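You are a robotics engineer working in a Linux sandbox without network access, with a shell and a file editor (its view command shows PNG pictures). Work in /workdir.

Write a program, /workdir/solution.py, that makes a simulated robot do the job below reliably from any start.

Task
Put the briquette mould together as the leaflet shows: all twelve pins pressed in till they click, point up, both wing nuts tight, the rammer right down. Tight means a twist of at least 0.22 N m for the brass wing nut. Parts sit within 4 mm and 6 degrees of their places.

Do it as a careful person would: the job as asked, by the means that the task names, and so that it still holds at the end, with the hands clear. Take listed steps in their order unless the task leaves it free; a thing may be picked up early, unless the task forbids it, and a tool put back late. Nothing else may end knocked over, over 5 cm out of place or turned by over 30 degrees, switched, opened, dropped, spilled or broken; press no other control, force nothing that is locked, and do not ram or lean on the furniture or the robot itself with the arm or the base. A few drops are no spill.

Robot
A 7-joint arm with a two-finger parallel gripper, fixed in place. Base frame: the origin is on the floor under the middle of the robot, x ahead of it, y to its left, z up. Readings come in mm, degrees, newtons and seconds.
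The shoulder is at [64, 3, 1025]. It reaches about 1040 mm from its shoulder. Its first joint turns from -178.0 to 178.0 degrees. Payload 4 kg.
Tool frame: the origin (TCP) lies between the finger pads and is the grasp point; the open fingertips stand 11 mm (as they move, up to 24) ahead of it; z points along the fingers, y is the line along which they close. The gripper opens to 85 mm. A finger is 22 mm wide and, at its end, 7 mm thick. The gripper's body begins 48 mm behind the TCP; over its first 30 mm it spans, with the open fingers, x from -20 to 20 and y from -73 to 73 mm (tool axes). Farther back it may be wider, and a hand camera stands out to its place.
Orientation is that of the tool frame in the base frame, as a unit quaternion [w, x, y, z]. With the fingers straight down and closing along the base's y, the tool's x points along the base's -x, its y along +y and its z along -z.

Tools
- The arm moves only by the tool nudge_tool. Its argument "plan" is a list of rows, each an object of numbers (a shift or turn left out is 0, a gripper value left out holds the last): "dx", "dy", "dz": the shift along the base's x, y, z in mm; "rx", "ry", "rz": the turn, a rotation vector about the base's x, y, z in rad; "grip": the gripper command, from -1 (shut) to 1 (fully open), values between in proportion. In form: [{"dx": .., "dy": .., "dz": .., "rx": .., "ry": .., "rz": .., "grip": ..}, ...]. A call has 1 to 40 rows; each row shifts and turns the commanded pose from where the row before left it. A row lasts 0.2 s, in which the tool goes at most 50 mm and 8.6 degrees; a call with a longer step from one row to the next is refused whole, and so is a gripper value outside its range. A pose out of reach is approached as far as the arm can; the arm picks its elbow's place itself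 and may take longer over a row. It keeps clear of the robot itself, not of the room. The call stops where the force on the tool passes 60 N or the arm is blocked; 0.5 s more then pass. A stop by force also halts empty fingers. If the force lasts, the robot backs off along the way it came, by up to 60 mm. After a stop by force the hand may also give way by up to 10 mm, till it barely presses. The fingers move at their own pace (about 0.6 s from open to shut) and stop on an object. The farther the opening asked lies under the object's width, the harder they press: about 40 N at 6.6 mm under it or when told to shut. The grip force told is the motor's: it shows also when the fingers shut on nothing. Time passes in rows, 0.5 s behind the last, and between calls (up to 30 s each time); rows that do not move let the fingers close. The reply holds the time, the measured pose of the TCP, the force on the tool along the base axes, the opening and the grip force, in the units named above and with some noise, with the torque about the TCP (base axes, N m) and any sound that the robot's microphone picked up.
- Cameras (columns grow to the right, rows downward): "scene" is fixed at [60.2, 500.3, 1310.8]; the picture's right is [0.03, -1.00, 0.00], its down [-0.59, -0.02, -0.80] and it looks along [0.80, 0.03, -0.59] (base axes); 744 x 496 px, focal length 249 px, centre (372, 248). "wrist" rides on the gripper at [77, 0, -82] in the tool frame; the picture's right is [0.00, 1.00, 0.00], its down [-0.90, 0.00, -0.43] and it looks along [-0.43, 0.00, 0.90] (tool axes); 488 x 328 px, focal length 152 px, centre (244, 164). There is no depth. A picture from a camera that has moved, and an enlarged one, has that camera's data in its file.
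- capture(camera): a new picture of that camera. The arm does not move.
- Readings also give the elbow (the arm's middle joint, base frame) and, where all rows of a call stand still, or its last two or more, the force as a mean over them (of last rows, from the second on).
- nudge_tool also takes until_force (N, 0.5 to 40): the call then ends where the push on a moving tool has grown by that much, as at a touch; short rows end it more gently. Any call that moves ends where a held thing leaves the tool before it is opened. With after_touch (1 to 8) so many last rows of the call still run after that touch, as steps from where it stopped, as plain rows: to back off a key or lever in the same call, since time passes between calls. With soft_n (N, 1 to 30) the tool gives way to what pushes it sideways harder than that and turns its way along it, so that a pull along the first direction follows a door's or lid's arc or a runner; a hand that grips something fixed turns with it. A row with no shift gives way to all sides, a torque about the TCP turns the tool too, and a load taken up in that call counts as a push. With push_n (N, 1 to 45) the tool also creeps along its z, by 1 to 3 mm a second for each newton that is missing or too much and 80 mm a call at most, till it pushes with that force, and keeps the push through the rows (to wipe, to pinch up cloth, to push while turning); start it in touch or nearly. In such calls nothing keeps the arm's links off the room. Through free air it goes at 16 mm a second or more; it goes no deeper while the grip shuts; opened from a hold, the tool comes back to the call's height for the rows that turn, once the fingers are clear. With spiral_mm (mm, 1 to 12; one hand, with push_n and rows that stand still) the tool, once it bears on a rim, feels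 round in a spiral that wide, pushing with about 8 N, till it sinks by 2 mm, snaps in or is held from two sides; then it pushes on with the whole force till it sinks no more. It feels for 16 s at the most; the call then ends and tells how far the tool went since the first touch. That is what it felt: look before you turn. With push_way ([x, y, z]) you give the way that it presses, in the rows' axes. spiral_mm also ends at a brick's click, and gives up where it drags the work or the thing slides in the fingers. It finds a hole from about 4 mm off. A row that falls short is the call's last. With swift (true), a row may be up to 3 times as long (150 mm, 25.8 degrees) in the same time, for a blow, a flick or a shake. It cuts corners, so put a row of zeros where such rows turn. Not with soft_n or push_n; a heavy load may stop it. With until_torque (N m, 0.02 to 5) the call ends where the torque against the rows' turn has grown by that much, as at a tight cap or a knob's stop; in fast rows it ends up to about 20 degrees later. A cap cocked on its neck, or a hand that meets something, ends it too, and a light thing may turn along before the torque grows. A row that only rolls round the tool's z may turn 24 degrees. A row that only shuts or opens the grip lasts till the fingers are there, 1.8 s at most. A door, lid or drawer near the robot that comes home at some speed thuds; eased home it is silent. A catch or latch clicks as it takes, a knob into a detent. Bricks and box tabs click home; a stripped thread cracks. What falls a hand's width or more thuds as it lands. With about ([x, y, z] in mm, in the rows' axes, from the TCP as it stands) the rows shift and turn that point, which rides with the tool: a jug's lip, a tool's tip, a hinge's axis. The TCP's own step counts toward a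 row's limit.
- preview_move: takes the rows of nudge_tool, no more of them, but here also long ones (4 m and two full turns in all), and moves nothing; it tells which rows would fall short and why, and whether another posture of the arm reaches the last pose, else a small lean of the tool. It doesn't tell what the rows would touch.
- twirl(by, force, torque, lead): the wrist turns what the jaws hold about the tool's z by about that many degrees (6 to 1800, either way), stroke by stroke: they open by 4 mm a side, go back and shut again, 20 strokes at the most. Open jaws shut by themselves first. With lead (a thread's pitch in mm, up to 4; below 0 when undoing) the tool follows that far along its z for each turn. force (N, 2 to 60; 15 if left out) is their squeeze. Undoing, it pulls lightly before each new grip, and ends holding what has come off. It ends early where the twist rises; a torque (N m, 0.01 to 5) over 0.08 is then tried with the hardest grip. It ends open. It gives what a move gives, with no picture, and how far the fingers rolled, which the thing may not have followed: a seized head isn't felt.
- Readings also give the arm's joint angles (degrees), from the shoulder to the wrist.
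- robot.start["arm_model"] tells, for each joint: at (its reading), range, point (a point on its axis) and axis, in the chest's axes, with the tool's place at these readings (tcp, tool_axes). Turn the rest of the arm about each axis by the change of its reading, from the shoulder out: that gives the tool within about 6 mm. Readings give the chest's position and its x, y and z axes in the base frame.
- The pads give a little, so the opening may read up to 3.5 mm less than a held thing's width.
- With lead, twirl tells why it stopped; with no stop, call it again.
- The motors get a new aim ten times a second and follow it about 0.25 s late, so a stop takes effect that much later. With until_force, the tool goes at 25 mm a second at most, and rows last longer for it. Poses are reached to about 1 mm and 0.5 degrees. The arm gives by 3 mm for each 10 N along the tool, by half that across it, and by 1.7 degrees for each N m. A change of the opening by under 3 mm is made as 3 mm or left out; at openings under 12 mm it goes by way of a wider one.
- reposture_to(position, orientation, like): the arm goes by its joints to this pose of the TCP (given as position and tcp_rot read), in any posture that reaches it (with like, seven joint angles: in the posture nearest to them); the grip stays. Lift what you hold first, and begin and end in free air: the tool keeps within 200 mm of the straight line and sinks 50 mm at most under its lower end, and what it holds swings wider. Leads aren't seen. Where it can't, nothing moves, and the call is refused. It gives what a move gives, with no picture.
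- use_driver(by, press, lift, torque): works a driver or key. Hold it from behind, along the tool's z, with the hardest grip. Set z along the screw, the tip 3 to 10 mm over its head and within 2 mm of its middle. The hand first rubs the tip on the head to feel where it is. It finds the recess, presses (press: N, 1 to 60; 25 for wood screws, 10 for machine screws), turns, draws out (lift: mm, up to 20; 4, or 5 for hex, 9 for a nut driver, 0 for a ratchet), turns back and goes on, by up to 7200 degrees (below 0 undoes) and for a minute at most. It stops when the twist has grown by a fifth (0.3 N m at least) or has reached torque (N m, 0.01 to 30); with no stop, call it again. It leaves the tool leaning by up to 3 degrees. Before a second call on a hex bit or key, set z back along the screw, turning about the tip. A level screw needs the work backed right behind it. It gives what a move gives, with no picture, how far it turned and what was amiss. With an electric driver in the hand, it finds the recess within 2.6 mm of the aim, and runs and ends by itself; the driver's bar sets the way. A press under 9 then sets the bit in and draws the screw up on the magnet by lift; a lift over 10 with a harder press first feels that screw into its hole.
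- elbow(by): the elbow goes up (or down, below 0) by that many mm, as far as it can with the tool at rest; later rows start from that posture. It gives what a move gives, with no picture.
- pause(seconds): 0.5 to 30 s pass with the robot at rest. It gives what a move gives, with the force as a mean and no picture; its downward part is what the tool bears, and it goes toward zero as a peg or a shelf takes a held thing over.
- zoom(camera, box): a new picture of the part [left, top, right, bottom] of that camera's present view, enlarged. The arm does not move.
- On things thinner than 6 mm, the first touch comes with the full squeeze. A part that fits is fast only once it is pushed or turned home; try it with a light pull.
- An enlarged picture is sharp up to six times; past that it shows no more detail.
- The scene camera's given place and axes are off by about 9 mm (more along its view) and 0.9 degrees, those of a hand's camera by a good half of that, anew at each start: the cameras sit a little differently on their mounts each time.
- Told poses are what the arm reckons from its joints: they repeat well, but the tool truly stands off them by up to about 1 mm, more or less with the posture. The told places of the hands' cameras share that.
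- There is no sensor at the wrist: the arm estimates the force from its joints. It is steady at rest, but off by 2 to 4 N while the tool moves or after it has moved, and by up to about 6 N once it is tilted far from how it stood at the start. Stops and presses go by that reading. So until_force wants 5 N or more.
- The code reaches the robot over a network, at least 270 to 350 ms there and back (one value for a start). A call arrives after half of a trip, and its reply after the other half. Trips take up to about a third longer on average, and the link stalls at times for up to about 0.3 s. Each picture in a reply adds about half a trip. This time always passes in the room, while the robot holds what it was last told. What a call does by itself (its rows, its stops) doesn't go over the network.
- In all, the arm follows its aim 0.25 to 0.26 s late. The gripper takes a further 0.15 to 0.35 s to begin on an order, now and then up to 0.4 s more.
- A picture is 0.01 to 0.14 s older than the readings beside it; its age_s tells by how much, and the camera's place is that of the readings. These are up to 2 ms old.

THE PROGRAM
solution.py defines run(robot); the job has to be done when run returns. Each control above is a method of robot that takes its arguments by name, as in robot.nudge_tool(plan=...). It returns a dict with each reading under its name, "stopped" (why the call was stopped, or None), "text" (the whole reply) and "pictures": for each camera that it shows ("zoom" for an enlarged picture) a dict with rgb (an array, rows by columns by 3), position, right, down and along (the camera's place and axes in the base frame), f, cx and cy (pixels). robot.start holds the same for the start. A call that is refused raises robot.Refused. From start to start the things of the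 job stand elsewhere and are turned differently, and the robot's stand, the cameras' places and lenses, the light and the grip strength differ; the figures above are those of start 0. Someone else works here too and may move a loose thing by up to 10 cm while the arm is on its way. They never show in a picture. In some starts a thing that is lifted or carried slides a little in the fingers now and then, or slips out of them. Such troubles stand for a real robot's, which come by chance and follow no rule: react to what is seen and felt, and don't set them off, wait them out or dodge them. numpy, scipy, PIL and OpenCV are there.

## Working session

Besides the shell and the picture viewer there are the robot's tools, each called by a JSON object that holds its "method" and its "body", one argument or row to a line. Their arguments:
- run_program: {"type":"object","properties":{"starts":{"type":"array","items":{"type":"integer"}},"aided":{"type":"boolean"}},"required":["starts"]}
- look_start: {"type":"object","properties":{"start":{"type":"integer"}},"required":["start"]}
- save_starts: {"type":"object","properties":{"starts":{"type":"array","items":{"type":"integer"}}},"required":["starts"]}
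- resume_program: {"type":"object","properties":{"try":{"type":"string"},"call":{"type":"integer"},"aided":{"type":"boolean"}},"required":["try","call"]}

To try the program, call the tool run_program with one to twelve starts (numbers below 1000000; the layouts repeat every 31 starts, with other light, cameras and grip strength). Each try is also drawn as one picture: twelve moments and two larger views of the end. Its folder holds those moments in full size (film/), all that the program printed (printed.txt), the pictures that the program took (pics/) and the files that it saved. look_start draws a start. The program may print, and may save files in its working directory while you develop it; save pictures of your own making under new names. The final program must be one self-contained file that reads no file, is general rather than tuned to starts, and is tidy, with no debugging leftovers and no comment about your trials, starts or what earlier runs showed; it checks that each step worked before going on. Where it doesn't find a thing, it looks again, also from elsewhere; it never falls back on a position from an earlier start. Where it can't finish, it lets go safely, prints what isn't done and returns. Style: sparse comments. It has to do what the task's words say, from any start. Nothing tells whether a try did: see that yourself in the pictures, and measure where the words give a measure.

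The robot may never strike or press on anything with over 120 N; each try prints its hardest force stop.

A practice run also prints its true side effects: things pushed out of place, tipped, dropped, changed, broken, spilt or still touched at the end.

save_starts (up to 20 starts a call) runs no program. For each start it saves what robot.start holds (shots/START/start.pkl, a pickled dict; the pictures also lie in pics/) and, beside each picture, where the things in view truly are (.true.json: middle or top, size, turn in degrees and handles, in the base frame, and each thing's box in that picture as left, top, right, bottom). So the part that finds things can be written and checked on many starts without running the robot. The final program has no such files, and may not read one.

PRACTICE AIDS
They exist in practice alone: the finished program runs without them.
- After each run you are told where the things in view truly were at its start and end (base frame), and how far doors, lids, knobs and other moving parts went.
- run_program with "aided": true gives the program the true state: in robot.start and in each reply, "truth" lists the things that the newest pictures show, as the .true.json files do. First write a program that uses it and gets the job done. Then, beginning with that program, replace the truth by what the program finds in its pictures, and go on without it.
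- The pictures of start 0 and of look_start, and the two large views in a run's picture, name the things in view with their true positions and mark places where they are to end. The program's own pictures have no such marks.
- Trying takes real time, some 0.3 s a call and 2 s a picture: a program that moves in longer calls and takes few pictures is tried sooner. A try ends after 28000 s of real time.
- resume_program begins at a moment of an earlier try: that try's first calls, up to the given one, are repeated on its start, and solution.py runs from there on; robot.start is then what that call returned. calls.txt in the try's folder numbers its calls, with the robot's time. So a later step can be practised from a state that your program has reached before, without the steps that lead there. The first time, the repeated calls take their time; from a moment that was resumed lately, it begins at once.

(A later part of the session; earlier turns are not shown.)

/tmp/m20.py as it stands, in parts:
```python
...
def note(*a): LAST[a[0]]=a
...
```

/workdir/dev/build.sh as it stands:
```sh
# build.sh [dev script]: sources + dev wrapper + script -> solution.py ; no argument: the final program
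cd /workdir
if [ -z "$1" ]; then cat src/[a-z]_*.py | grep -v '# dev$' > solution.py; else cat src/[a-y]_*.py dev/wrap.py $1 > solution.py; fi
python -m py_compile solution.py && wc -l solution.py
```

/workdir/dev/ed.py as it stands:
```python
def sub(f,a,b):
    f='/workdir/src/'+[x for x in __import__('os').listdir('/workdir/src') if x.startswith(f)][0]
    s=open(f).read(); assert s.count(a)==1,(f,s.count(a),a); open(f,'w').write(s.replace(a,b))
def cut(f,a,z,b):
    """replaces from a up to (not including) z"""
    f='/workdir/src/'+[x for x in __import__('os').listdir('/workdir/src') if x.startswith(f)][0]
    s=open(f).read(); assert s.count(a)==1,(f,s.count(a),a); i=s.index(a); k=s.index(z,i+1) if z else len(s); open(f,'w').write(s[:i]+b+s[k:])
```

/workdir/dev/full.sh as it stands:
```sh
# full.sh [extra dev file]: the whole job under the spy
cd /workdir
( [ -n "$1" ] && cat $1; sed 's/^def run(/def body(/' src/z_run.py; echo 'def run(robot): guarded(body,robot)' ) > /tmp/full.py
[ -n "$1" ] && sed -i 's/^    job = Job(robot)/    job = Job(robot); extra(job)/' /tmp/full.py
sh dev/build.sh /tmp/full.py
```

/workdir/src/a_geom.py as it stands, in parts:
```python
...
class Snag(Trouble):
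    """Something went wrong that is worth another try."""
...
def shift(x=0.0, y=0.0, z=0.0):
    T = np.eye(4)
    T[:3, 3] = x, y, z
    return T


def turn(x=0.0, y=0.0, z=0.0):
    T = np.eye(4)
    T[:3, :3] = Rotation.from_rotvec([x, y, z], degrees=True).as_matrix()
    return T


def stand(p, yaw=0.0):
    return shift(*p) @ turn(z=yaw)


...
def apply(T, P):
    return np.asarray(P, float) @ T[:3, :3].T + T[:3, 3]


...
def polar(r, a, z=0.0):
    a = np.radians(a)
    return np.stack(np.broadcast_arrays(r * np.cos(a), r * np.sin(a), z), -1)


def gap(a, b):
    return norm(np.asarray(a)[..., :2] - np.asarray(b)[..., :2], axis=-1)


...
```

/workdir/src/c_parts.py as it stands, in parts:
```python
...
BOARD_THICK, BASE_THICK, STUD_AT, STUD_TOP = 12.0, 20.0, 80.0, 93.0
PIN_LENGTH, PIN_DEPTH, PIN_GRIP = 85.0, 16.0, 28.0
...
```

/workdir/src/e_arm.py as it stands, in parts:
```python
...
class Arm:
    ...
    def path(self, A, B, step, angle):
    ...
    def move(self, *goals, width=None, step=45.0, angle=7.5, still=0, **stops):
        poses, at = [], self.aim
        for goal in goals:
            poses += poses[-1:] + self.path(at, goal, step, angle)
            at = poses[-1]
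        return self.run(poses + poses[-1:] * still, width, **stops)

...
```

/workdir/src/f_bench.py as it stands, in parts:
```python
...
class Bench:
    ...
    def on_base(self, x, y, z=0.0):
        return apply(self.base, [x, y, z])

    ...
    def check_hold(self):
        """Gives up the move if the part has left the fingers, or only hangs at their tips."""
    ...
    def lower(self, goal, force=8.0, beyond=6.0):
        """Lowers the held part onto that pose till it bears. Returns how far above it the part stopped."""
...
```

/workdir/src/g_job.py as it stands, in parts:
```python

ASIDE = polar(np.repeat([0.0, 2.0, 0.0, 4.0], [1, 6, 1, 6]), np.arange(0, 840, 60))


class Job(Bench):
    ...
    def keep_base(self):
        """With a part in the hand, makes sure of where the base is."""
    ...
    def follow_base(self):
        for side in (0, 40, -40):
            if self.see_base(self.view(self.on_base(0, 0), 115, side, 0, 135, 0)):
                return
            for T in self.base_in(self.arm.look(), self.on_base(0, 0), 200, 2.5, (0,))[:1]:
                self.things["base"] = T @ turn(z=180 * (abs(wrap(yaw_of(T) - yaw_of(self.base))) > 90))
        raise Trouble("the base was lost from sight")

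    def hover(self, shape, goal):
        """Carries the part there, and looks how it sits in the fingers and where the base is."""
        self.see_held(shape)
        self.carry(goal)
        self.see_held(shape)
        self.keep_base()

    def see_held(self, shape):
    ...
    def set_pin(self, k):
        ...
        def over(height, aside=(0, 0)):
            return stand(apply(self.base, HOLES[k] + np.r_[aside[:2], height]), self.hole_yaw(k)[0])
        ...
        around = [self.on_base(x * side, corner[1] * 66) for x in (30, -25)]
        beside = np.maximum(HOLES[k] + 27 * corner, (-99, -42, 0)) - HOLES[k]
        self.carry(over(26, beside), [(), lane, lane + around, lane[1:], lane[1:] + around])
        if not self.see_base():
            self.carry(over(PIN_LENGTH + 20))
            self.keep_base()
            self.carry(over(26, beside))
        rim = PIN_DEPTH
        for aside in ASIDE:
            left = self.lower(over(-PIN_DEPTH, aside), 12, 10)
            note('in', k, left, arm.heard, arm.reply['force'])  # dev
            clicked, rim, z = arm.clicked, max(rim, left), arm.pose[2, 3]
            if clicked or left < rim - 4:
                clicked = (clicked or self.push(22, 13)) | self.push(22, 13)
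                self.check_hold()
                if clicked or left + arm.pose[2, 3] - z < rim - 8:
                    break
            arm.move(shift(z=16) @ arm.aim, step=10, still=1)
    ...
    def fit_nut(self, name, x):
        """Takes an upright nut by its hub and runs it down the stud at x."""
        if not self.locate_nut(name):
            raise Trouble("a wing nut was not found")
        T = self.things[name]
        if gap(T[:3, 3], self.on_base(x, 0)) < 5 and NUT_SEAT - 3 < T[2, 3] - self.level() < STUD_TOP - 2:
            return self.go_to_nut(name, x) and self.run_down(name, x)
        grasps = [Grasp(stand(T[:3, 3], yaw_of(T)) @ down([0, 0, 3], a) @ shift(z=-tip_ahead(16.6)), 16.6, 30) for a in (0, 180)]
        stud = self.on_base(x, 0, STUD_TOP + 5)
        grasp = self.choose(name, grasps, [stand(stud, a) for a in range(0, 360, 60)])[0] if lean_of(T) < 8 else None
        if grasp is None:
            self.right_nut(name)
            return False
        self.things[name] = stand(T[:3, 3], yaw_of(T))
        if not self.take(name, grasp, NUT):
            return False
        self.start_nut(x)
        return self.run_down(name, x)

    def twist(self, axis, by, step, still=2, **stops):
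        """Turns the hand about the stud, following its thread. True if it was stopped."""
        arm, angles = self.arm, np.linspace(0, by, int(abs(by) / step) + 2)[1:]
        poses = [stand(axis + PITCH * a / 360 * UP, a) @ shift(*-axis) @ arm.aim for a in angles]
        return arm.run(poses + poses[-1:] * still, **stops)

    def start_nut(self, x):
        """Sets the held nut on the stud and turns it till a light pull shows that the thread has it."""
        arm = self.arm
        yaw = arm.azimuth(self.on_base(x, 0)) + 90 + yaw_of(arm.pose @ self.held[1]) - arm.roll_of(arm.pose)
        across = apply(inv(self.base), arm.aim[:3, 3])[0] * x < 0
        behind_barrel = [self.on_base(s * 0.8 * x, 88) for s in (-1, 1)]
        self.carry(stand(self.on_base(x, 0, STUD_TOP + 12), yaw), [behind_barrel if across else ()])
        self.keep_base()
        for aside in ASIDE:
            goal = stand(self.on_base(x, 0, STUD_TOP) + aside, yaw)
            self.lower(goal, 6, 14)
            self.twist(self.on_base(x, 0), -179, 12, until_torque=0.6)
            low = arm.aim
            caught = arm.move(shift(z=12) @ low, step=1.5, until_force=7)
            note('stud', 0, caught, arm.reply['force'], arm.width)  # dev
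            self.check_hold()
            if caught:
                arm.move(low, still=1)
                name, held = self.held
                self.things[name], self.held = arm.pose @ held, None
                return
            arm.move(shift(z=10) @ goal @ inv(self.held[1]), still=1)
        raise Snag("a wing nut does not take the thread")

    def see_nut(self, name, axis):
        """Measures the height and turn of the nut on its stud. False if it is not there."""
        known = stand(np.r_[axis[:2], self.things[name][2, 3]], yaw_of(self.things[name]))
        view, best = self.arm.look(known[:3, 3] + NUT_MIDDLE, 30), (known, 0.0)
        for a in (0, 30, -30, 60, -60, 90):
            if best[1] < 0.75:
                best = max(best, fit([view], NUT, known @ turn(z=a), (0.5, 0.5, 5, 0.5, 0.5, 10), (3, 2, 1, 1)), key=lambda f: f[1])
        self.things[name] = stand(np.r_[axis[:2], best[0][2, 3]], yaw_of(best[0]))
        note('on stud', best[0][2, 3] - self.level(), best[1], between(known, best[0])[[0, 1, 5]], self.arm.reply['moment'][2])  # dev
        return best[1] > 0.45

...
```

```bash
cd /workdir && cat src/f_bench.py
```

```text
# ---------------------------------------------------------------- the job

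class Bench:
    """What is known of the table, and the moves that every step uses. things: name -> pose."""

    def __init__(self, robot):
        self.robot, self.arm = robot, Arm(robot)
        self.things = {}
        self.seated, self.fitted = set(), set()
        self.held, self.held_width, self.lost_at, self.put_off = None, 0.0, {}, {}
        self.tried, self.doubted, self.fallen = [], set(), set()

    @property
    def base(self):
        return self.things["base"]

    def level(self, above_base=0.0):
        return self.base[2, 3] + above_base

    def on_base(self, x, y, z=0.0):
        return apply(self.base, [x, y, z])

    def bulk(self, name, T=None):
        return [apply(self.things[name] if T is None else T, P) for P in BULK[name.split()[0]]]

    def relief(self, without=None, extra=()):
        pieces = [P for name in self.things if name != without for P in self.bulk(name)]
        pieces += [P for k in self.seated for P in self.bulk("pin", self.base @ shift(*HOLES[k] - PIN_DEPTH * UP))]
        return Relief(self.base[:3, 3], self.level(-BASE_THICK - BOARD_THICK), pieces + list(extra))

    def ceiling(self):
        return max(P[:, 2].max() for name in self.things for P in self.bulk(name))

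    def go_over(self, goal, width):
        """Takes the empty hand up, over everything on the table, and down to the goal. True if it was stopped."""
        arm = self.arm
        hand = np.r_[finger_points(0), finger_points(85), BODY]
        top = max(self.level(STUD_TOP + 20 * ("barrel" in self.fitted)), self.ceiling())
        z = top + 16 - min((hand @ T[2, :3]).min() for T in (arm.aim, goal))
        way = [arm.eased(shift(z=z - T[2, 3]) @ T) for T in (arm.aim, goal) if T[2, 3] < z - 1]
        return arm.move(*way, goal, width=width, still=2)

    def unwind(self):
        """High over the table, brings the arm back to a posture with the elbow on top."""
        arm = self.arm
        arm.move(arm.eased(shift(z=max(self.level(280) - arm.aim[2, 3], 1)) @ arm.aim), still=1)
        az = arm.azimuth(arm.aim[:3, 3])
        for reach, height in ((480, 280), (560, 330), (400, 330)) if arm.pose[2, 3] > self.level(200) else ():
            if arm.reposture(down(np.r_[arm.shoulder[:2], self.level(height)] + polar(reach, az), az)):
                return note('unwound', reach, arm.reply['joint angles'])  # dev
                return

    def travel(self, goal, width=None):
        arm = self.arm
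        if arm.wound_up:
            self.unwind()
        stopped = self.go_over(goal, width)
        if not arm.reply["stopped"] and (stopped or arm.wound_up and tilt_of(goal) < 35):
            self.unwind()
            stopped = self.go_over(goal, width)
        if stopped:
            arm.rise(30)
            raise Snag("the hand was stopped on its way")
        arm.settle()

    def view(self, target, radius, side=0.0, lean=0.0, above=STUD_TOP + 25, width=None):
        self.travel(self.arm.viewpoint(target, max(self.level(above), self.ceiling() + 8), side, lean), width)
        return self.arm.look(target, radius)

    def low_way(self, goal, vias, relief, points):
        """Poses from here by the vias to above the goal, at each place just high enough for those tool points."""
        arm = self.arm
        stops = np.array([arm.aim[:3, 3], *vias, goal[:3, 3]])
        along = np.r_[0, np.cumsum(gap(stops[1:], stops[:-1]) + 1e-3)]
        poses = [arm.aim] + arm.path(arm.aim, goal, 8 * max(norm(stops[-1] - stops[0]), 1) / max(along[-1], 8), 3.0)
        s = np.linspace(0, along[-1], len(poses))
        places = np.c_[np.interp(s, along, stops[:, 0]), np.interp(s, along, stops[:, 1]), np.zeros(len(s))]
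        poses = [shift(*(p - T[:3, 3])) @ T for p, T in zip(places, poses)]
        need = np.array([16 - relief.above(apply(T, points), True) for T in poses])
        z = (need - 1.5 * np.maximum(abs(s[:, None] - s) - 12, 0)).max(1)
        z[0], z[-1] = max(z[0], stops[0, 2]), max(z[-1], stops[-1, 2])
        z = np.minimum(np.maximum.accumulate(z), np.maximum.accumulate(z[::-1])[::-1])
        return [shift(z=h) @ T for h, T in zip(z, poses)], z.mean() + 0.05 * along[-1]

    def carry(self, goal, routes=((),)):
        """Takes the held part to that pose of it, in another posture if a joint comes to its end."""
        stopped = self.go_low(goal, routes)
        if stopped and not self.arm.reply["stopped"]:
            self.unwind()
            self.check_hold()
            stopped = self.go_low(goal, routes)
        if stopped:
            raise Snag(f"the {self.held[0]} met something on its way")
        self.arm.settle()

    def go_low(self, goal, routes):
        """Takes the held part there by the lowest of the routes. True if it was stopped."""
        arm, (name, held) = self.arm, self.held
        goal = arm.within_reach(goal @ inv(held))
        points = np.concatenate([finger_points(arm.width), BODY, *self.bulk(name, held)])
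        relief = self.relief()
        way = min((self.low_way(goal, vias, relief, points) for vias in routes), key=lambda w: w[1])[0]
        rows = arm.path(arm.aim, way[0], 25, 7) + [way[0]]
        for T, after in zip(way[1:], way[2:]):
            d = between(rows[-1], after)
            if norm(d[:3]) > 22 or norm(d[3:]) > 7:
                rows += arm.path(rows[-1], arm.within_reach(T), 40, 8)
        rows += arm.path(rows[-1], arm.within_reach(way[-1]), 40, 8)
        stopped = arm.run(rows + rows[-1:] + arm.path(rows[-1], goal, 25, 7) + [goal] * 2)
        self.check_hold()
        return stopped

    def check_hold(self):
        """Gives up the move if the part has left the fingers, or only hangs at their tips."""
        arm, (name, held) = self.arm, self.held
        if "left the tool" not in (arm.reply["stopped"] or "") and arm.width > max(min(self.held_width - 4, 0.6 * self.held_width), 1):
            return
        note('DROP', name, arm.pose[:3, 3], arm.reply['stopped'], truth(name.split()[0], arm.pose[:3, 3], 200))  # dev
        T = arm.pose @ held
        if arm.grip(0) > 1:
            self.held, self.held_width = (name, inv(arm.pose) @ shift(z=-15) @ T), arm.width
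            raise Snag(f"the {name} slid in the fingers")
        self.held = None
        if name in TUMBLED:
            self.things[name] = stand(np.r_[T[:2, 3], self.relief().height(T[:3, 3] + disc(50)).max()], yaw_of(T))
            self.fallen.add(name)
        else:
            self.lost_at[name.split()[0]] = T[:3, 3]
        raise Snag(f"the {name} slipped from the fingers")

    def can_reach(self, tool, rise=0.0, back=35.0):
        arm = self.arm
        return (tool[2, 0] > -0.75 and tilt_of(tool) < 68 and abs(arm.roll_of(tool) - arm.azimuth(tool[:3, 3])) < 150
                and all(arm.slack(T) > 0 for T in (tool, shift(z=rise) @ tool, tool @ shift(z=-back))))

    def choose(self, name, grasps, goals, rise=(30, 30), own=(), costs=None):
        """The cheapest grasp with which the hand can take the part and set it at one of the goals, that goal and the cost.

        A grasp that was tried in vain costs more."""
        arm, relief, best = self.arm, self.relief(name), (None, None, np.inf)
        start = self.relief(name, own) if len(own) else relief

        def strain(tool):
            return (tilt_of(tool) / 45) ** 2 + 0.004 * abs(arm.roll_of(tool) - arm.azimuth(tool[:3, 3]))

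        def price(g):
            return g.cost + strain(g.tool) + 1.5 * sum((abs(T - g.tool)[:3] < (0.2, 0.2, 0.2, 8)).all() for T in self.tried)
        for first, g in sorted(((price(g), g) for g in grasps), key=lambda pair: pair[0]):
            if first > best[2]:
                break
            approach = (0, (g.width, g.opening)), (15, (g.opening,)), (g.run_in, (g.opening,))
            if not self.can_reach(g.tool, rise[0], g.run_in) or any(
                    start.clearance(g.tool @ shift(z=-back), *widths) < 0.3 for back, widths in approach):
                continue
            relative = inv(self.things[name]) @ g.tool
            for goal, extra in zip(goals, costs or [0.0] * len(goals)):
                tool = goal @ relative
                cost = first + strain(tool) + extra
                if cost < best[2] and self.can_reach(tool, rise[1], g.run_in) and relief.clearance(tool, g.width, g.width + 8) > 0.5:
                    best = g, goal, cost
        return best

    def free_spot(self, name, radius, near, lane=160):
        """The nearest place on the board, within easy reach, with that much room around it and a lane for the hand before it."""
        relief, board, shoulder = self.relief(name), self.things["board"], self.arm.shoulder
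        spots = apply(board, box(np.arange(-440, 441, 10), np.arange(-170 + max(radius + 8, 62), 120, 10), (0,)))
        flat = abs(relief.height(spots[:, None] + disc(radius)) - board[2, 3]).max(1) < 1
        toward = (shoulder - spots) * [1, 1, 0] / gap(spots, shoulder)[:, None]
        before = spots[:, None, None] + np.arange(0, lane + 1, 20)[:, None, None] * toward[:, None, None]
        flat &= relief.height(before + polar(35, np.arange(0, 360, 30)), True).max((1, 2)) < board[2, 3] + 30
        if not flat.any():
            raise Trouble("no free place on the board")
        return min(spots[flat], key=lambda p: gap(p, near) + 10 * max(gap(p, shoulder) - 690, 0))

    def look_at(self, name, T):
        points = np.concatenate(self.bulk(name, T))
        middle = (points.min(0) + points.max(0)) / 2
        return self.arm.look(middle, norm(points - middle, axis=1).max() + 8)

    def take(self, name, grasp, shape):
        """Checks that the part is still there, shuts the fingers on it and lifts it a little. False if they did not get it."""
        arm, before, known = self.arm, grasp.tool @ shift(z=-grasp.run_in), self.things[name]
        self.tried.append(grasp.tool)
        self.travel(before, grasp.opening)
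        T, share = fit([self.look_at(name, known)], shape, known, (0.3, 0.3, 0.05, 0.05, 0.05, 0.5), (2, 1.5, 1))
        note('check', name, between(known, T), share)  # dev
        if share < 0.28 or gap(T[:3, 3], known[:3, 3]) > 2.5:
            return False
        self.things[name], tool = T, T @ inv(known) @ grasp.tool
        arm.move(tool, step=5, still=1, until_force=12)
        off = between(tool, arm.pose)
        width = arm.grip(0) if norm(off[:3]) < 3 else -9
        note('take', name, off, 'tilt', tilt_of(grasp.tool), 'width', grasp.width, width, arm.reply['force'], truth(name.split()[0], self.things[name][:3, 3]))  # dev
        if not max(grasp.width - 5, 0.5) < width < grasp.width + 4:
            arm.grip(grasp.opening)
            arm.move(before)
            arm.settle()
            return False
        self.held, self.held_width = (name, inv(arm.pose) @ self.things.pop(name)), width
        arm.move(shift(z=22) @ arm.aim, step=10, still=1)
        self.check_hold()
        arm.settle()
        return True

    def lower(self, goal, force=8.0, beyond=6.0):
        """Lowers the held part onto that pose till it bears. Returns how far above it the part stopped."""
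        arm, tool = self.arm, goal @ inv(self.held[1])
        arm.move(shift(z=arm.aim[2, 3] - tool[2, 3]) @ tool, step=14, angle=3, still=1)
        self.check_hold()
        arm.move(shift(z=-beyond) @ tool, step=5, until_force=force)
        self.check_hold()
        return arm.pose[2, 3] - tool[2, 3]

    def release(self, by=9.0, back=35.0):
        """Opens the fingers a little and draws them back along themselves."""
        arm, (name, held) = self.arm, self.held
        self.things[name], self.held = arm.pose @ held, None
        arm.grip(max(arm.width + by, 14))
        arm.move(arm.aim @ shift(z=-back), step=15, still=1)
        arm.settle()

    def set_down(self, goal, back=35.0):
        self.carry(shift(z=22) @ goal)
        self.lower(goal, 6.0, 8.0)
        note('set', self.held[0], self.arm.width, truth(self.held[0].split()[0], goal[:3, 3]))  # dev
        self.release(back=back)

    def let_go(self):
        """Sets down whatever the hand holds, as it is turned, and lifts the hand clear."""
        arm = self.arm
        try:
            if self.held:
                name, held = self.held
                points = np.concatenate(self.bulk(name, arm.pose @ held))
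                foot = foot_of(points)
                spot = self.free_spot(name, gap(points, foot).max() + 25 * (name[:3] in ("pin", "nut")), foot, 0)
                self.set_down(shift(*spot - foot) @ arm.pose @ held)
        except Trouble:
            if self.held:
                arm.touch(200, 6)
                self.release()
        if arm.width > 1 and arm.reply["finger_force"] > 10:
            arm.grip(arm.width + 9)
        arm.rise(40)

    def pushes(self, name, spine):
        """Ways to push a small part that lies along those points: the cost, the point met, its move, and where the middle goes."""
        relief, board, middle = self.relief(name), inv(self.things["board"]), spine[len(spine) // 2]
        around, length = disc(70), norm(spine[-1] - spine[0])
        for met in (spine[0], middle, spine[-1]):
            for way in polar(1.0, heading(spine[-1] - spine[0]) + np.arange(0, 360, 10)):
                inward, across = 2 * (middle - met) @ way / length, abs((spine[-1] - spine[0]) @ way) < 0.1 * length
                swings = inward < 0.8 and gap(met, middle) > 1
                if inward < -0.1 or gap(met, middle) < 1 and not across:
                    continue
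                for far in (20, 35) if swings else (20, 35, 55, 75):
                    after = spine + np.outer(1 - swings * norm(spine - met, axis=1) / length, far * way)
                    if relief.above(np.linspace(spine, after, 12)).min() < min(relief.above(spine), 2.5) - 0.5:
                        break
                    high = relief.height(after[:, None] + around) - after[:, 2:]
                    room = np.where(high > 0, norm(around, axis=1) - 28 - 0.3 * high, 10).min(1).max()
                    falls = relief.height(after[len(after) // 2]) < relief.height(middle) - 4
                    to_edge = (0.1 + 0.2 * falls) * max(-125 - apply(board, after)[:, 1].min(), 0)
                    to_edge -= (2 * falls + 3 * across) * min(board[1, :3] @ way, 0)
                    askew = 1 if swings else 0 if across else 8 * (1 - inward)
                    yield far / 50 - room / 4 + askew + falls + to_edge, met, far * way, after[len(after) // 2] - middle

    def shove(self, name, spine):
        """Pushes a small part that the fingers can't grip toward open ground. False if there is no way to."""
        arm, relief, own, fingers = self.arm, self.relief(name), self.relief(), finger_points(0)
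        tools = [down([0, 0, 0], yaw, tilt) @ turn(z=roll)
                 for tilt in (0, 15, 30, 45) for yaw in range(0, 360, 30) for roll in (0, 90)[:1 + (tilt > 0)]]
        tools = [shift(z=-apply(T, fingers)[:, 2].min()) @ T for T in tools]
        best = np.inf, None, None, None
        for cost, met, move, gain in sorted(self.pushes(name, apply(self.things[name], spine)), key=lambda push: push[0]):
            frame = stand(met, heading(move))
            for tool, aside in ((T, aside) for T in tools for aside in (0, -0.4, 0.4, -0.8, 0.8)):
                price = cost + tilt_of(tool) / 25 + 2 * aside ** 2
                if price >= best[0]:
                    continue
                tip = apply(tool, fingers)
                tip = tip[tip[:, 2] < 6]
                start = frame @ shift(-tip[:, 0].max() - 10, (aside + 1) / 2 * np.ptp(tip[:, 1]) - tip[:, 1].max(), -3.5) @ tool
                path = [shift(*s * move * (1 + 5 / norm(move))) @ start for s in np.linspace(0, 1, 6)]
                price += 1.5 * sum(norm(T[:3, 3] - start[:3, 3]) < 12 for T in self.tried)
                if (price < best[0] and own.clearance(start, 0) > 0.3 and self.can_reach(start) and self.can_reach(path[-1])
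                        and all(relief.clearance(T, 0) > 0.3 for T in path[::-1] + [start @ shift(z=-30), path[-1] @ shift(z=-30)])):
                    best = price, start, path[-1], gain
        _, start, end, gain = best
        note('shove', name, best[0], start is not None and (apply(inv(self.base), start[:3, 3]), round(tilt_of(start)), apply(inv(self.base), end[:3, 3])))  # dev
        if start is None:
            return False
        self.tried.append(start)
        self.travel(start @ shift(z=-30), 0)
        if not arm.move(start, step=5, until_force=9):
            arm.move(end, step=2.5, until_force=9)
            self.things[name] = shift(*gain * gap(arm.aim[:3, 3], start[:3, 3]) / gap(end[:3, 3], start[:3, 3])) @ self.things[name]
        arm.move(arm.aim @ shift(z=-30), step=10, still=1)
        arm.settle()
        return True

    def press_on(self, p, force=10.0):
        """Presses on that place with shut fingers. Returns the height at which they stopped."""
        arm = self.arm
        self.travel(down(p + (tip_ahead(0) + 25) * UP, arm.azimuth(p)), 0)
        arm.touch(110, force)
        z = arm.pose[2, 3] - tip_ahead(0)
        arm.rise(p[2] + 25 - z)
        return z

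    # ---- the base

    def base_in(self, view, centre, half, step, heights):
        """Likely poses of the base, best first."""
        found = sorted((f for dz in heights for f in search([view], base_shape(), centre + dz * UP, half, step)), key=lambda f: -f[1])
        return [T for k, (T, score) in enumerate(found)
                if score > 0.45 and all(gap(T[:3, 3], other[:3, 3]) > 90 for other, _ in found[:k])]

    def find_base(self):
        arm = self.arm
        ahead = np.array([550.0, 0.0, arm.shoulder[2] - 260])
        places = [T[:3, 3] for T in self.base_in(View(self.robot.start["pictures"]["scene"]), ahead, 800, 4.0, (-30, 0, 30))[:3]]
        places += [np.r_[arm.shoulder[:2], ahead[2]] + polar(600, a) for a in (0, 30, 60, -30, -60, 90, -90)]
        for k, place in enumerate(places):
            T = arm.viewpoint(place, ahead[2] + 175, 0, -10)
            if k == 0:
                arm.reposture(T)
            arm.move(T, width=0, still=2)
            view = arm.look()
            for guess in self.base_in(view, np.r_[place[:2], ahead[2]], 300, 2.5, range(-45, 46, 15))[:2]:
                T, share = fit([view], base_shape(), guess, (30, 30, 30, 1, 1, 30), (10, 6, 4, 3))
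                note('wrist', pp(T), share)  # dev
                if share > 0.7:
                    right = arm.azimuth(T[:3, 3]) - 90
                    self.things["base"] = stand(T[:3, 3], right + wrap(yaw_of(T) - right, 180))
                    return True
        raise Trouble("the base was not found")

    def calibrate(self):
        """Finds the wrist camera's true mount from views of the base, and its height by a touch."""
        arm, views = self.arm, []
        for height, aside in ((185, [(55, -50, 125), (55, 50, 40), (55, -50, -40), (55, 50, -125)]),
                              (100, [(0, 0, -120), (0, 0, 120), (0, 0, 0)])):
            centre = self.on_base(0, 0)
            for x, y, side in aside:
                T = down(centre + height * UP, arm.azimuth(centre) + side) @ shift(-x, -y)
                arm.move(arm.within_reach(T), angle=8.3, still=2)
                views.append(arm.look(centre, 105))
            arm.mount[:] = arm.told_mount
            self.things["base"], share = calibrate(views, base_shape(), self.base, arm.mount)
            note('cal', pp(self.base), share, between(arm.told_mount, arm.mount))  # dev
            if share < 0.45:
                raise Trouble("the views of the base do not agree")
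        arm.move(down(self.on_base(0, 0, 60), arm.roll_of(arm.aim)))
        if not arm.touch(65):
            raise Trouble("the base was not felt")
        error = arm.pose[2, 3] - tip_ahead(0) - self.level()
        arm.mount[2, 3] -= error
        self.things["base"] = stand(self.base[:3, 3] + error * UP, yaw_of(self.base))
        note('touch', error, pp(self.base))  # dev
        arm.rise(120, width=30, step=45)
        return True

    def see_base(self, view=None):
        """Follows the base, which is loose, in a picture from where the hand is. False if it is not seen there."""
        view, T = view or self.arm.look(self.on_base(0, 0), 115), self.base
        for _ in range(3):
            last, (T, share) = T, fit([view], base_shape(self.seated, "barrel" in self.fitted), T, (0.5, 0.5, 0.05, 0.02, 0.02, 0.5))
            if norm(between(last, T)) < 1.5:
                break
        note('base', between(self.base, T)[[0, 1, 5]], share)  # dev
        if share > 0.5:
            self.things["base"] = stand(np.r_[T[:2, 3], self.level()], yaw_of(T))
        return share > 0.5
```

```bash
cd /workdir && cat src/e_arm.py src/z_run.py dev/ed.py
```

```text
# ---------------------------------------------------------------- the arm

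UPPER_ARM, FOREARM, WRIST_BACK, WRIST_REACH = 420.8, 314.3, 309.7, 722.0


class Arm:
    """Moves the tool between poses and takes pictures. aim is the pose last commanded."""

    def __init__(self, robot):
        self.robot, self.reply = robot, robot.start
        self.shoulder = np.array(robot.start["chest position"]) + [60.0, 0.0, 0.0]
        self.aim = self.pose
        self.wide = robot.start["pictures"]["wrist"]
        self.told_mount = inv(self.pose) @ View(self.wide).told
        self.mount = self.told_mount.copy()
        self.heard = ""

    @property
    def pose(self):
        T = shift(*self.reply["position"])
        T[:3, :3] = Rotation.from_quat(np.roll(self.reply["tcp_rot"], -1)).as_matrix()
        return T

    @property
    def width(self):
        return self.reply["gripper_width"]

    @property
    def clicked(self):
        return "snap" in self.heard or "click" in self.heard

    @property
    def wound_up(self):
        """True in a posture that leaves the wrist little room to turn."""
        joints = self.reply["joint angles"]
        return abs(joints[2]) > 60 or abs(joints[4]) > 90

    def azimuth(self, p):
        return heading(np.asarray(p)[:2] - self.shoulder[:2])

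    def wrist(self, T):
        return apply(T, [0, 0, -WRIST_BACK]) - self.shoulder

    def slack(self, T):
        """About how many mm the pose is from the arm's limits, with the elbow on top."""
        wrist = self.wrist(T)
        d = norm(wrist)
        slope = np.arcsin(wrist[2] / d) - np.arccos(np.clip((FOREARM ** 2 + d ** 2 - UPPER_ARM ** 2) / (2 * FOREARM * d), -1, 1))
        bend = np.degrees(np.arccos(np.clip(polar(np.cos(slope), heading(wrist), np.sin(slope)) @ T[:3, 2], -1, 1)))
        return min(WRIST_REACH - d, d - 285, 2 * (110 - bend))

    def within_reach(self, T):
        """The pose, if it is too far, leaning outward a little and then drawn in."""
        def over(wrist):
            return max(norm(wrist[:2]) - np.sqrt(max((WRIST_REACH + 4) ** 2 - wrist[2] ** 2, 0)), 0)
        az = heading(self.wrist(T))
        T = moved(T, np.r_[0, 0, 0, polar(min(over(self.wrist(T)) / 5, 5), az - 90)])
        return shift(*polar(-over(self.wrist(T)), az)) @ T

    def eased(self, T):
        """The pose, set more upright as far as the arm needs it."""
        upright = between(T, down(T[:3, 3], self.roll_of(T)))
        poses = (self.within_reach(moved(T, s * upright)) for s in np.linspace(0, 1, 13))
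        return next((P for P in poses if self.slack(P) > -6), T)

    def roll_of(self, T):
        """The tool's yaw, unwrapped the way that the last joint can turn."""
        az = self.azimuth(T[:3, 3])
        return az + wrap(heading(T[:, 1]) + 90 - az)

    def path(self, A, B, step, angle):
        ya, yb = self.roll_of(A), self.roll_of(B)
        level = turn(z=-ya) @ A
        lean = between(level, turn(z=-yb) @ B)[3:]
        way = B[:3, 3] - A[:3, 3]
        n = int(max(norm(way) / step, (abs(yb - ya) + norm(lean)) / angle)) + 1
        out = []
        for s in np.arange(1, n + 1) / n:
            T = turn(z=ya + s * (yb - ya)) @ turn(*(s * lean)) @ level
            T[:3, 3] = A[:3, 3] + s * way
            out.append(self.within_reach(T) if norm(way) > 25 else T)
        return out

    def run(self, poses, width=None, **stops):
        """Sends the poses as rows. True if the tool was stopped on the way."""
        self.heard = ""
        for k in range(0, len(poses), 40):
            chunk, start = poses[k:k + 40], self.aim
            steps = [between(a, b) for a, b in zip([start] + chunk, chunk)]
            rows = [dict(zip(("dx", "dy", "dz", "rx", "ry", "rz"), np.r_[d[:3], np.radians(d[3:])].tolist())) for d in steps]
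            if width is not None:
                rows[0]["grip"] = float(np.clip(width / 42.5 - 1, -1, 1))
            try:
                self.reply = self.robot.nudge_tool(plan=rows, **stops)
            except self.robot.Refused as why:
                raise Snag(f"a move was refused ({why})") from why
            self.heard += str(self.reply.get("heard") or "")
            self.aim = chunk[-1]
            if self.reply["stopped"] or "out of reach" in self.reply["text"]:
                self.aim = self.stopped_at([start] + chunk) if stops else self.pose
                return True
        return False

    def stopped_at(self, poses):
        """The place on the commanded way that is nearest to where the tool stands."""
        here = self.pose
        fine = [moved(a, s * between(a, b)) for a, b in zip(poses, poses[1:]) for s in np.linspace(0, 1, 11)]
        return min(fine, key=lambda T: norm(between(T, here)))

    def move(self, *goals, width=None, step=45.0, angle=7.5, still=0, **stops):
        poses, at = [], self.aim
        for goal in goals:
            poses += poses[-1:] + self.path(at, goal, step, angle)
            at = poses[-1]
        return self.run(poses + poses[-1:] * still, width, **stops)

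    def settle(self):
        """In free air, takes up where the tool really comes to stand, which changes with posture and load."""
        error = between(self.aim, self.pose)
        self.aim = moved(self.aim, error if norm(error) > 0.9 else error / 2)

    def rise(self, by, width=None, step=30.0):
        self.move(shift(z=by) @ self.aim, width=width, step=step, still=1)
        self.settle()

    def grip(self, width):
        self.run([self.aim] * 2, width)
        return self.width

    def touch(self, depth, force=7.0, step=4.0):
        """Goes down by depth at most. True if it met something."""
        return self.move(shift(z=-depth) @ self.aim, step=step, until_force=force)

    def reposture(self, T):
        az = self.azimuth(T[:3, 3])
        q = np.roll(Rotation.from_matrix(T[:3, :3]).as_quat(), 1)
        try:
            self.reply = self.robot.reposture_to(position=T[:3, 3].tolist(), orientation=q.tolist(),
                                                 like=[az, 20, 0, 80, 0, 80, self.roll_of(T) - az])
        except self.robot.Refused:
            return False
        self.aim = self.pose
        return True

    def look(self, target=None, radius=None):
        """A wrist picture, enlarged so that it just holds a ball of that radius about the target."""
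        if target is None:
            pic = self.robot.capture(camera="wrist")["pictures"]["wrist"]
        else:
            wide = View(self.wide, self.pose, self.mount)
            size = np.array(wide.free.shape[::-1], float)
            uv = wide.project(np.asarray(target) + radius * (wide.pose[:3, :2] @ polar(1.0, np.arange(0, 360, 30))[:, :2].T).T)
            half = size / 2 * np.clip((np.ptp(uv, axis=0) / size).max(), 1 / 6, 1)
            mid = np.clip((uv.min(0) + uv.max(0)) / 2, half, size - half)
            pic = self.robot.zoom(camera="wrist", box=np.r_[mid - half, mid + half].round().astype(int).tolist())["pictures"]["zoom"]
        tool = View(pic).told @ inv(self.told_mount)
        tool[:3, 3] = self.reply["position"]
        return View(pic, tool, self.mount, self.width)

    def viewpoint(self, target, floor, side=0.0, lean=0.0):
        """A pose for looking at the target with the fingertips at the height floor.

        side turns the view away from the robot's direction, lean slants it outward."""
        for yaw in self.azimuth(target) + side * np.array([1, 0.7, 0.4, 0]):
            for slant in lean + np.arange(0, 60, 4.0):
                for tilt in np.arange(max(slant - 10, 0), min(slant + 27, 66), 4.0):
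                    T = down([0, 0, floor + 24], yaw, tilt)
                    eye = (T @ self.mount)[:3, 3]
                    T[:2, 3] = target[:2] - eye[:2] - polar((eye[2] - target[2]) * np.tan(np.radians(slant)), yaw)[:2]
                    if self.slack(T) > 0:
                        return T
        return self.eased(T)


# ---------------------------------------------------------------- the leaflet

def run(robot):
    job = Job(robot)
    steps = [("find the base", job.find_base),
             ("calibrate the hand camera", job.calibrate),
             ("look over the board", job.survey),
             ("find the pins", job.find_pins),
             ("press in the pins", job.press_pins),
             ("put the lifter over the pins", job.fit_lifter),
             ("check the pins", job.check_pins),
             ("find the wing nuts", job.find_nuts),
             ("put the barrel on", job.fit_barrel),
             ("put on the first wing nut", lambda: job.fit_nut("nut 0", STUD_AT)),
             ("put on the second wing nut", lambda: job.fit_nut("nut 1", -STUD_AT)),
             ("tighten the second wing nut", lambda: job.tighten("nut 1", -STUD_AT)),
             ("tighten the first wing nut", lambda: job.tighten("nut 0", STUD_AT)),
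             ("check the second wing nut", lambda: job.tighten("nut 1", -STUD_AT)),
             ("push the rammer right down", job.fit_rammer)]
    for k, (what, step) in enumerate(steps):
        try:
            job.attempt(step)
            checkpoint(job, str(k))  # dev
        except Exception as why:
            note(traceback.format_exc())  # dev
            with suppress(Trouble):
                job.let_go()
            print(f"Could not {what}: {why}.")
            print("Not done: " + "; ".join(name for name, _ in steps[k:]) + ".")
            return
    job.arm.rise(80, width=85)
    print("The mould is assembled.")
def sub(f,a,b):
    f='/workdir/src/'+[x for x in __import__('os').listdir('/workdir/src') if x.startswith(f)][0]
    s=open(f).read(); assert s.count(a)==1,(f,s.count(a),a); open(f,'w').write(s.replace(a,b))
def cut(f,a,z,b):
    """replaces from a up to (not including) z"""
    f='/workdir/src/'+[x for x in __import__('os').listdir('/workdir/src') if x.startswith(f)][0]
    s=open(f).read(); assert s.count(a)==1,(f,s.count(a),a); i=s.index(a); k=s.index(z,i+1) if z else len(s); open(f,'w').write(s[:i]+b+s[k:])
```

```bash
cd /workdir && cat /tmp/x0.py; cat dev/wrap.py | head -120; grep -n "def polar" -A6 src/a_geom.py; grep -n "SEATS\|NUT_SEAT\|STUD_TOP =" src/c_parts.py src/d_*.py | head
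```

```text
def extra(j): pass
# ---- dev only
import pickle,traceback
np.set_printoptions(precision=1,suppress=True,linewidth=200)
LOG=[];TXT=[];STATE={}
def note(*a): TXT.append('[%d %.0f] '%(Spy.n,Spy.t)+' '.join(str(np.round(x,2)) if isinstance(x,(float,np.ndarray)) else str(x) for x in a))
class Spy:
    n=0;t=0;truth=None;calls=[]
    def __init__(s,rb): s.rb=rb; s.start=rb.start; s.Refused=rb.Refused; Spy.truth=rb.start.get('truth')
    def __getattr__(s,name):
        def f(**kw):
            r=getattr(s.rb,name)(**kw); Spy.n+=1; Spy.t=r.get('time_s',Spy.t); Spy.truth=r.get('truth',Spy.truth)
            Spy.calls.append((Spy.n,name,kw,{k:v for k,v in r.items() if k!='pictures'})); return r
        return f
_vi=View.__init__
_look=Arm.look
def look(s,*a,**k):
    keep={}
    def vi(v,pic,*b,**c): keep['pic']=pic; _vi(v,pic,*b,**c)
    View.__init__=vi; v=_look(s,*a,**k); View.__init__=_vi
    import sys; fr=sys._getframe(1); tag=STATE.pop('tag',None) or fr.f_code.co_name+'/'+fr.f_back.f_code.co_name
    p=dict(keep['pic']); p['rgb']=cv2.imencode('.png',p['rgb'])[1]
    LOG.append(dict(n=Spy.n,tag=tag,pic=p,tool=v.tool,width=s.width,mount=s.mount.copy(),truth=Spy.truth)); STATE['mount']=s.mount
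    return v
Arm.look=look
def pp(T): return '%s y%.1f l%.1f'%(T[:3,3].round(1),yaw_of(T),lean_of(T))
def truth(name,near=None,r=60): return [(t['centre'],t['yaw'],t['tilt']) for t in Spy.truth or [] if name in t['name'] and (near is None or gap(t['centre'],near)<r)]
def guarded(body,robot):
    try: body(Spy(robot))
    except Exception: note(traceback.format_exc()); print(traceback.format_exc()[-250:])
    finally:
        pickle.dump(dict(views=LOG,calls=Spy.calls,state=STATE),open('log.pkl','wb')); open('notes.txt','w').write('\n'.join(TXT)+'\n')
import copy,base64
def checkpoint(j,label):
    a={k:v for k,v in j.arm.__dict__.items() if k not in('robot','run')}; a['reply']={k:v for k,v in a['reply'].items() if k not in('pictures','truth')}
    a['wide']=dict(a['wide'],rgb=a['wide']['rgb'][:,:,:1]*0)
    STATE.setdefault('cp',{})[label]=(Spy.n,copy.deepcopy((a,{k:v for k,v in j.__dict__.items() if k not in('robot','arm','carry')}))); note('== checkpoint',label)
def restore(robot):
    import zlib
    n,(a,d)=pickle.loads(zlib.decompress(base64.b64decode(RESUME))); j=Job.__new__(Job); j.__dict__.update(d); j.robot=robot; j.__dict__.setdefault('tried',[])
    j.arm=Arm.__new__(Arm); j.arm.__dict__.update(a); j.arm.robot=robot; j.arm.wide['rgb']=np.repeat(a['wide']['rgb'],3,2); Spy.n=n; return j
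84:def polar(r, a, z=0.0):
85-    a = np.radians(a)
86-    return np.stack(np.broadcast_arrays(r * np.cos(a), r * np.sin(a), z), -1)
87-
88-
89-def gap(a, b):
90-    return norm(np.asarray(a)[..., :2] - np.asarray(b)[..., :2], axis=-1)
src/c_parts.py:7:BOARD_THICK, BASE_THICK, STUD_AT, STUD_TOP = 12.0, 20.0, 80.0, 93.0
src/c_parts.py:12:NUT_SEAT, PITCH = 80.0, 1.25
src/c_parts.py:14:SEATS = {"lifter": np.eye(4), "barrel": shift(z=LIFTER_THICK), "rammer": shift(z=LIFTER_THICK)}
```

```bash
cd /workdir && cp -r src /tmp/src_before_nutfix && python - <<'E'
import sys; sys.path.insert(0,'dev')
from ed import *
sub('g_','''ASIDE = polar(np.repeat([0.0, 2.0, 0.0, 4.0], [1, 6, 1, 6]), np.arange(0, 840, 60))
''','''ABOUT_HOLE = polar(np.repeat([0.0, 2.0, 0.0, 4.0], [1, 6, 1, 6]), np.arange(0, 840, 60))
ABOUT_STUD = np.concatenate([polar(1.3 * ring, np.linspace(0, 360, max(6 * ring, 1), endpoint=False)) for ring in range(4)])
''')
sub('g_','''        for aside in ASIDE:
            left = self.lower(over(-PIN_DEPTH, aside), 12, 10)''','''        for aside in ABOUT_HOLE:
            left = self.lower(over(-PIN_DEPTH, aside), 12, 10)''')
cut('g_','''        self.keep_base()
        for aside in ASIDE:''','''    def see_nut(''','''        known, top = self.base, 0.0
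        self.keep_base()
        if gap(self.on_base(x, 0), apply(known, [x, 0, 0])) < 2.5:
            self.things["base"] = known
        for aside in ABOUT_STUD:
            goal = stand(self.on_base(x, 0, STUD_TOP) + aside, yaw)
            left = self.lower(goal, 6, 14)
            top = max(top, left)
            note('stud', aside, left, arm.reply['force'], arm.width)  # dev
            if (left < top - 2.5 or not aside.any()) and self.catches_thread(x):
                name, held = self.held
                self.things[name], self.held = arm.pose @ held, None
                return
            arm.move(shift(z=10) @ goal @ inv(self.held[1]), still=1)
        raise Snag("a wing nut does not take the thread")

    def catches_thread(self, x):
        """Gives the held nut half a turn. True if a light pull then shows that the thread has it."""
        arm = self.arm
        self.twist(self.on_base(x, 0), -179, 12, until_torque=0.6)
        low = arm.aim
        caught = arm.move(shift(z=12) @ low, step=1.5, until_force=7)
        note('pull', caught, arm.reply['force'], arm.width)  # dev
        self.check_hold()
        if caught:
            arm.move(low, still=1)
        return caught

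''')
sub('g_','''        """Sets the held nut on the stud and turns it till a light pull shows that the thread has it."""''','''        """Feels about with the held nut till it sinks onto the stud, and starts it on the thread."""''')
sub('g_','''        """Takes an upright nut by its hub and runs it down the stud at x."""
''','''        """Takes an upright nut by its hub and runs it down the stud at x."""
        self.follow_base()
''')
E
sed -n '/def fit_nut/,/def see_nut/p' src/g_job.py; grep -h "'\?stud\|] base" runs/04[0-3]_start2[01]/notes.txt 2>/dev/null | tail -5; ls runs | tail -20
```

```text
    def fit_nut(self, name, x):
        """Takes an upright nut by its hub and runs it down the stud at x."""
        self.follow_base()
        if not self.locate_nut(name):
            raise Trouble("a wing nut was not found")
        T = self.things[name]
        if gap(T[:3, 3], self.on_base(x, 0)) < 5 and NUT_SEAT - 3 < T[2, 3] - self.level() < STUD_TOP - 2:
            return self.go_to_nut(name, x) and self.run_down(name, x)
        grasps = [Grasp(stand(T[:3, 3], yaw_of(T)) @ down([0, 0, 3], a) @ shift(z=-tip_ahead(16.6)), 16.6, 30) for a in (0, 180)]
        stud = self.on_base(x, 0, STUD_TOP + 5)
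        grasp = self.choose(name, grasps, [stand(stud, a) for a in range(0, 360, 60)])[0] if lean_of(T) < 8 else None
        if grasp is None:
            self.right_nut(name)
            return False
        self.things[name] = stand(T[:3, 3], yaw_of(T))
        if not self.take(name, grasp, NUT):
            return False
        self.start_nut(x)
        return self.run_down(name, x)

    def twist(self, axis, by, step, still=2, **stops):
        """Turns the hand about the stud, following its thread. True if it was stopped."""
        arm, angles = self.arm, np.linspace(0, by, int(abs(by) / step) + 2)[1:]
        poses = [stand(axis + PITCH * a / 360 * UP, a) @ shift(*-axis) @ arm.aim for a in angles]
        return arm.run(poses + poses[-1:] * still, **stops)

    def start_nut(self, x):
        """Feels about with the held nut till it sinks onto the stud, and starts it on the thread."""
        arm = self.arm
        yaw = arm.azimuth(self.on_base(x, 0)) + 90 + yaw_of(arm.pose @ self.held[1]) - arm.roll_of(arm.pose)
        across = apply(inv(self.base), arm.aim[:3, 3])[0] * x < 0
        behind_barrel = [self.on_base(s * 0.8 * x, 88) for s in (-1, 1)]
        self.carry(stand(self.on_base(x, 0, STUD_TOP + 12), yaw), [behind_barrel if across else ()])
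        known, top = self.base, 0.0
        self.keep_base()
        if gap(self.on_base(x, 0), apply(known, [x, 0, 0])) < 2.5:
            self.things["base"] = known
        for aside in ABOUT_STUD:
            goal = stand(self.on_base(x, 0, STUD_TOP) + aside, yaw)
            left = self.lower(goal, 6, 14)
            top = max(top, left)
            note('stud', aside, left, arm.reply['force'], arm.width)  # dev
            if (left < top - 2.5 or not aside.any()) and self.catches_thread(x):
                name, held = self.held
                self.things[name], self.held = arm.pose @ held, None
                return
            arm.move(shift(z=10) @ goal @ inv(self.held[1]), still=1)
        raise Snag("a wing nut does not take the thread")

    def catches_thread(self, x):
        """Gives the held nut half a turn. True if a light pull then shows that the thread has it."""
        arm = self.arm
        self.twist(self.on_base(x, 0), -179, 12, until_torque=0.6)
        low = arm.aim
        caught = arm.move(shift(z=12) @ low, step=1.5, until_force=7)
        note('pull', caught, arm.reply['force'], arm.width)  # dev
        self.check_hold()
        if caught:
            arm.move(low, still=1)
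        return caught

    def see_nut(self, name, axis):
039_start48
039_start77
039_start78
040_start79
040_start80
040_start81
041_start20
041_start21
041_start22
041_start23
041_start24
041_start25
041_start26
041_start27
041_start28
041_start29
041_start30
042_start30
042_start53
043_start30
```

```bash
cd /workdir && sh dev/full.sh
```

```text
2446 solution.py
```

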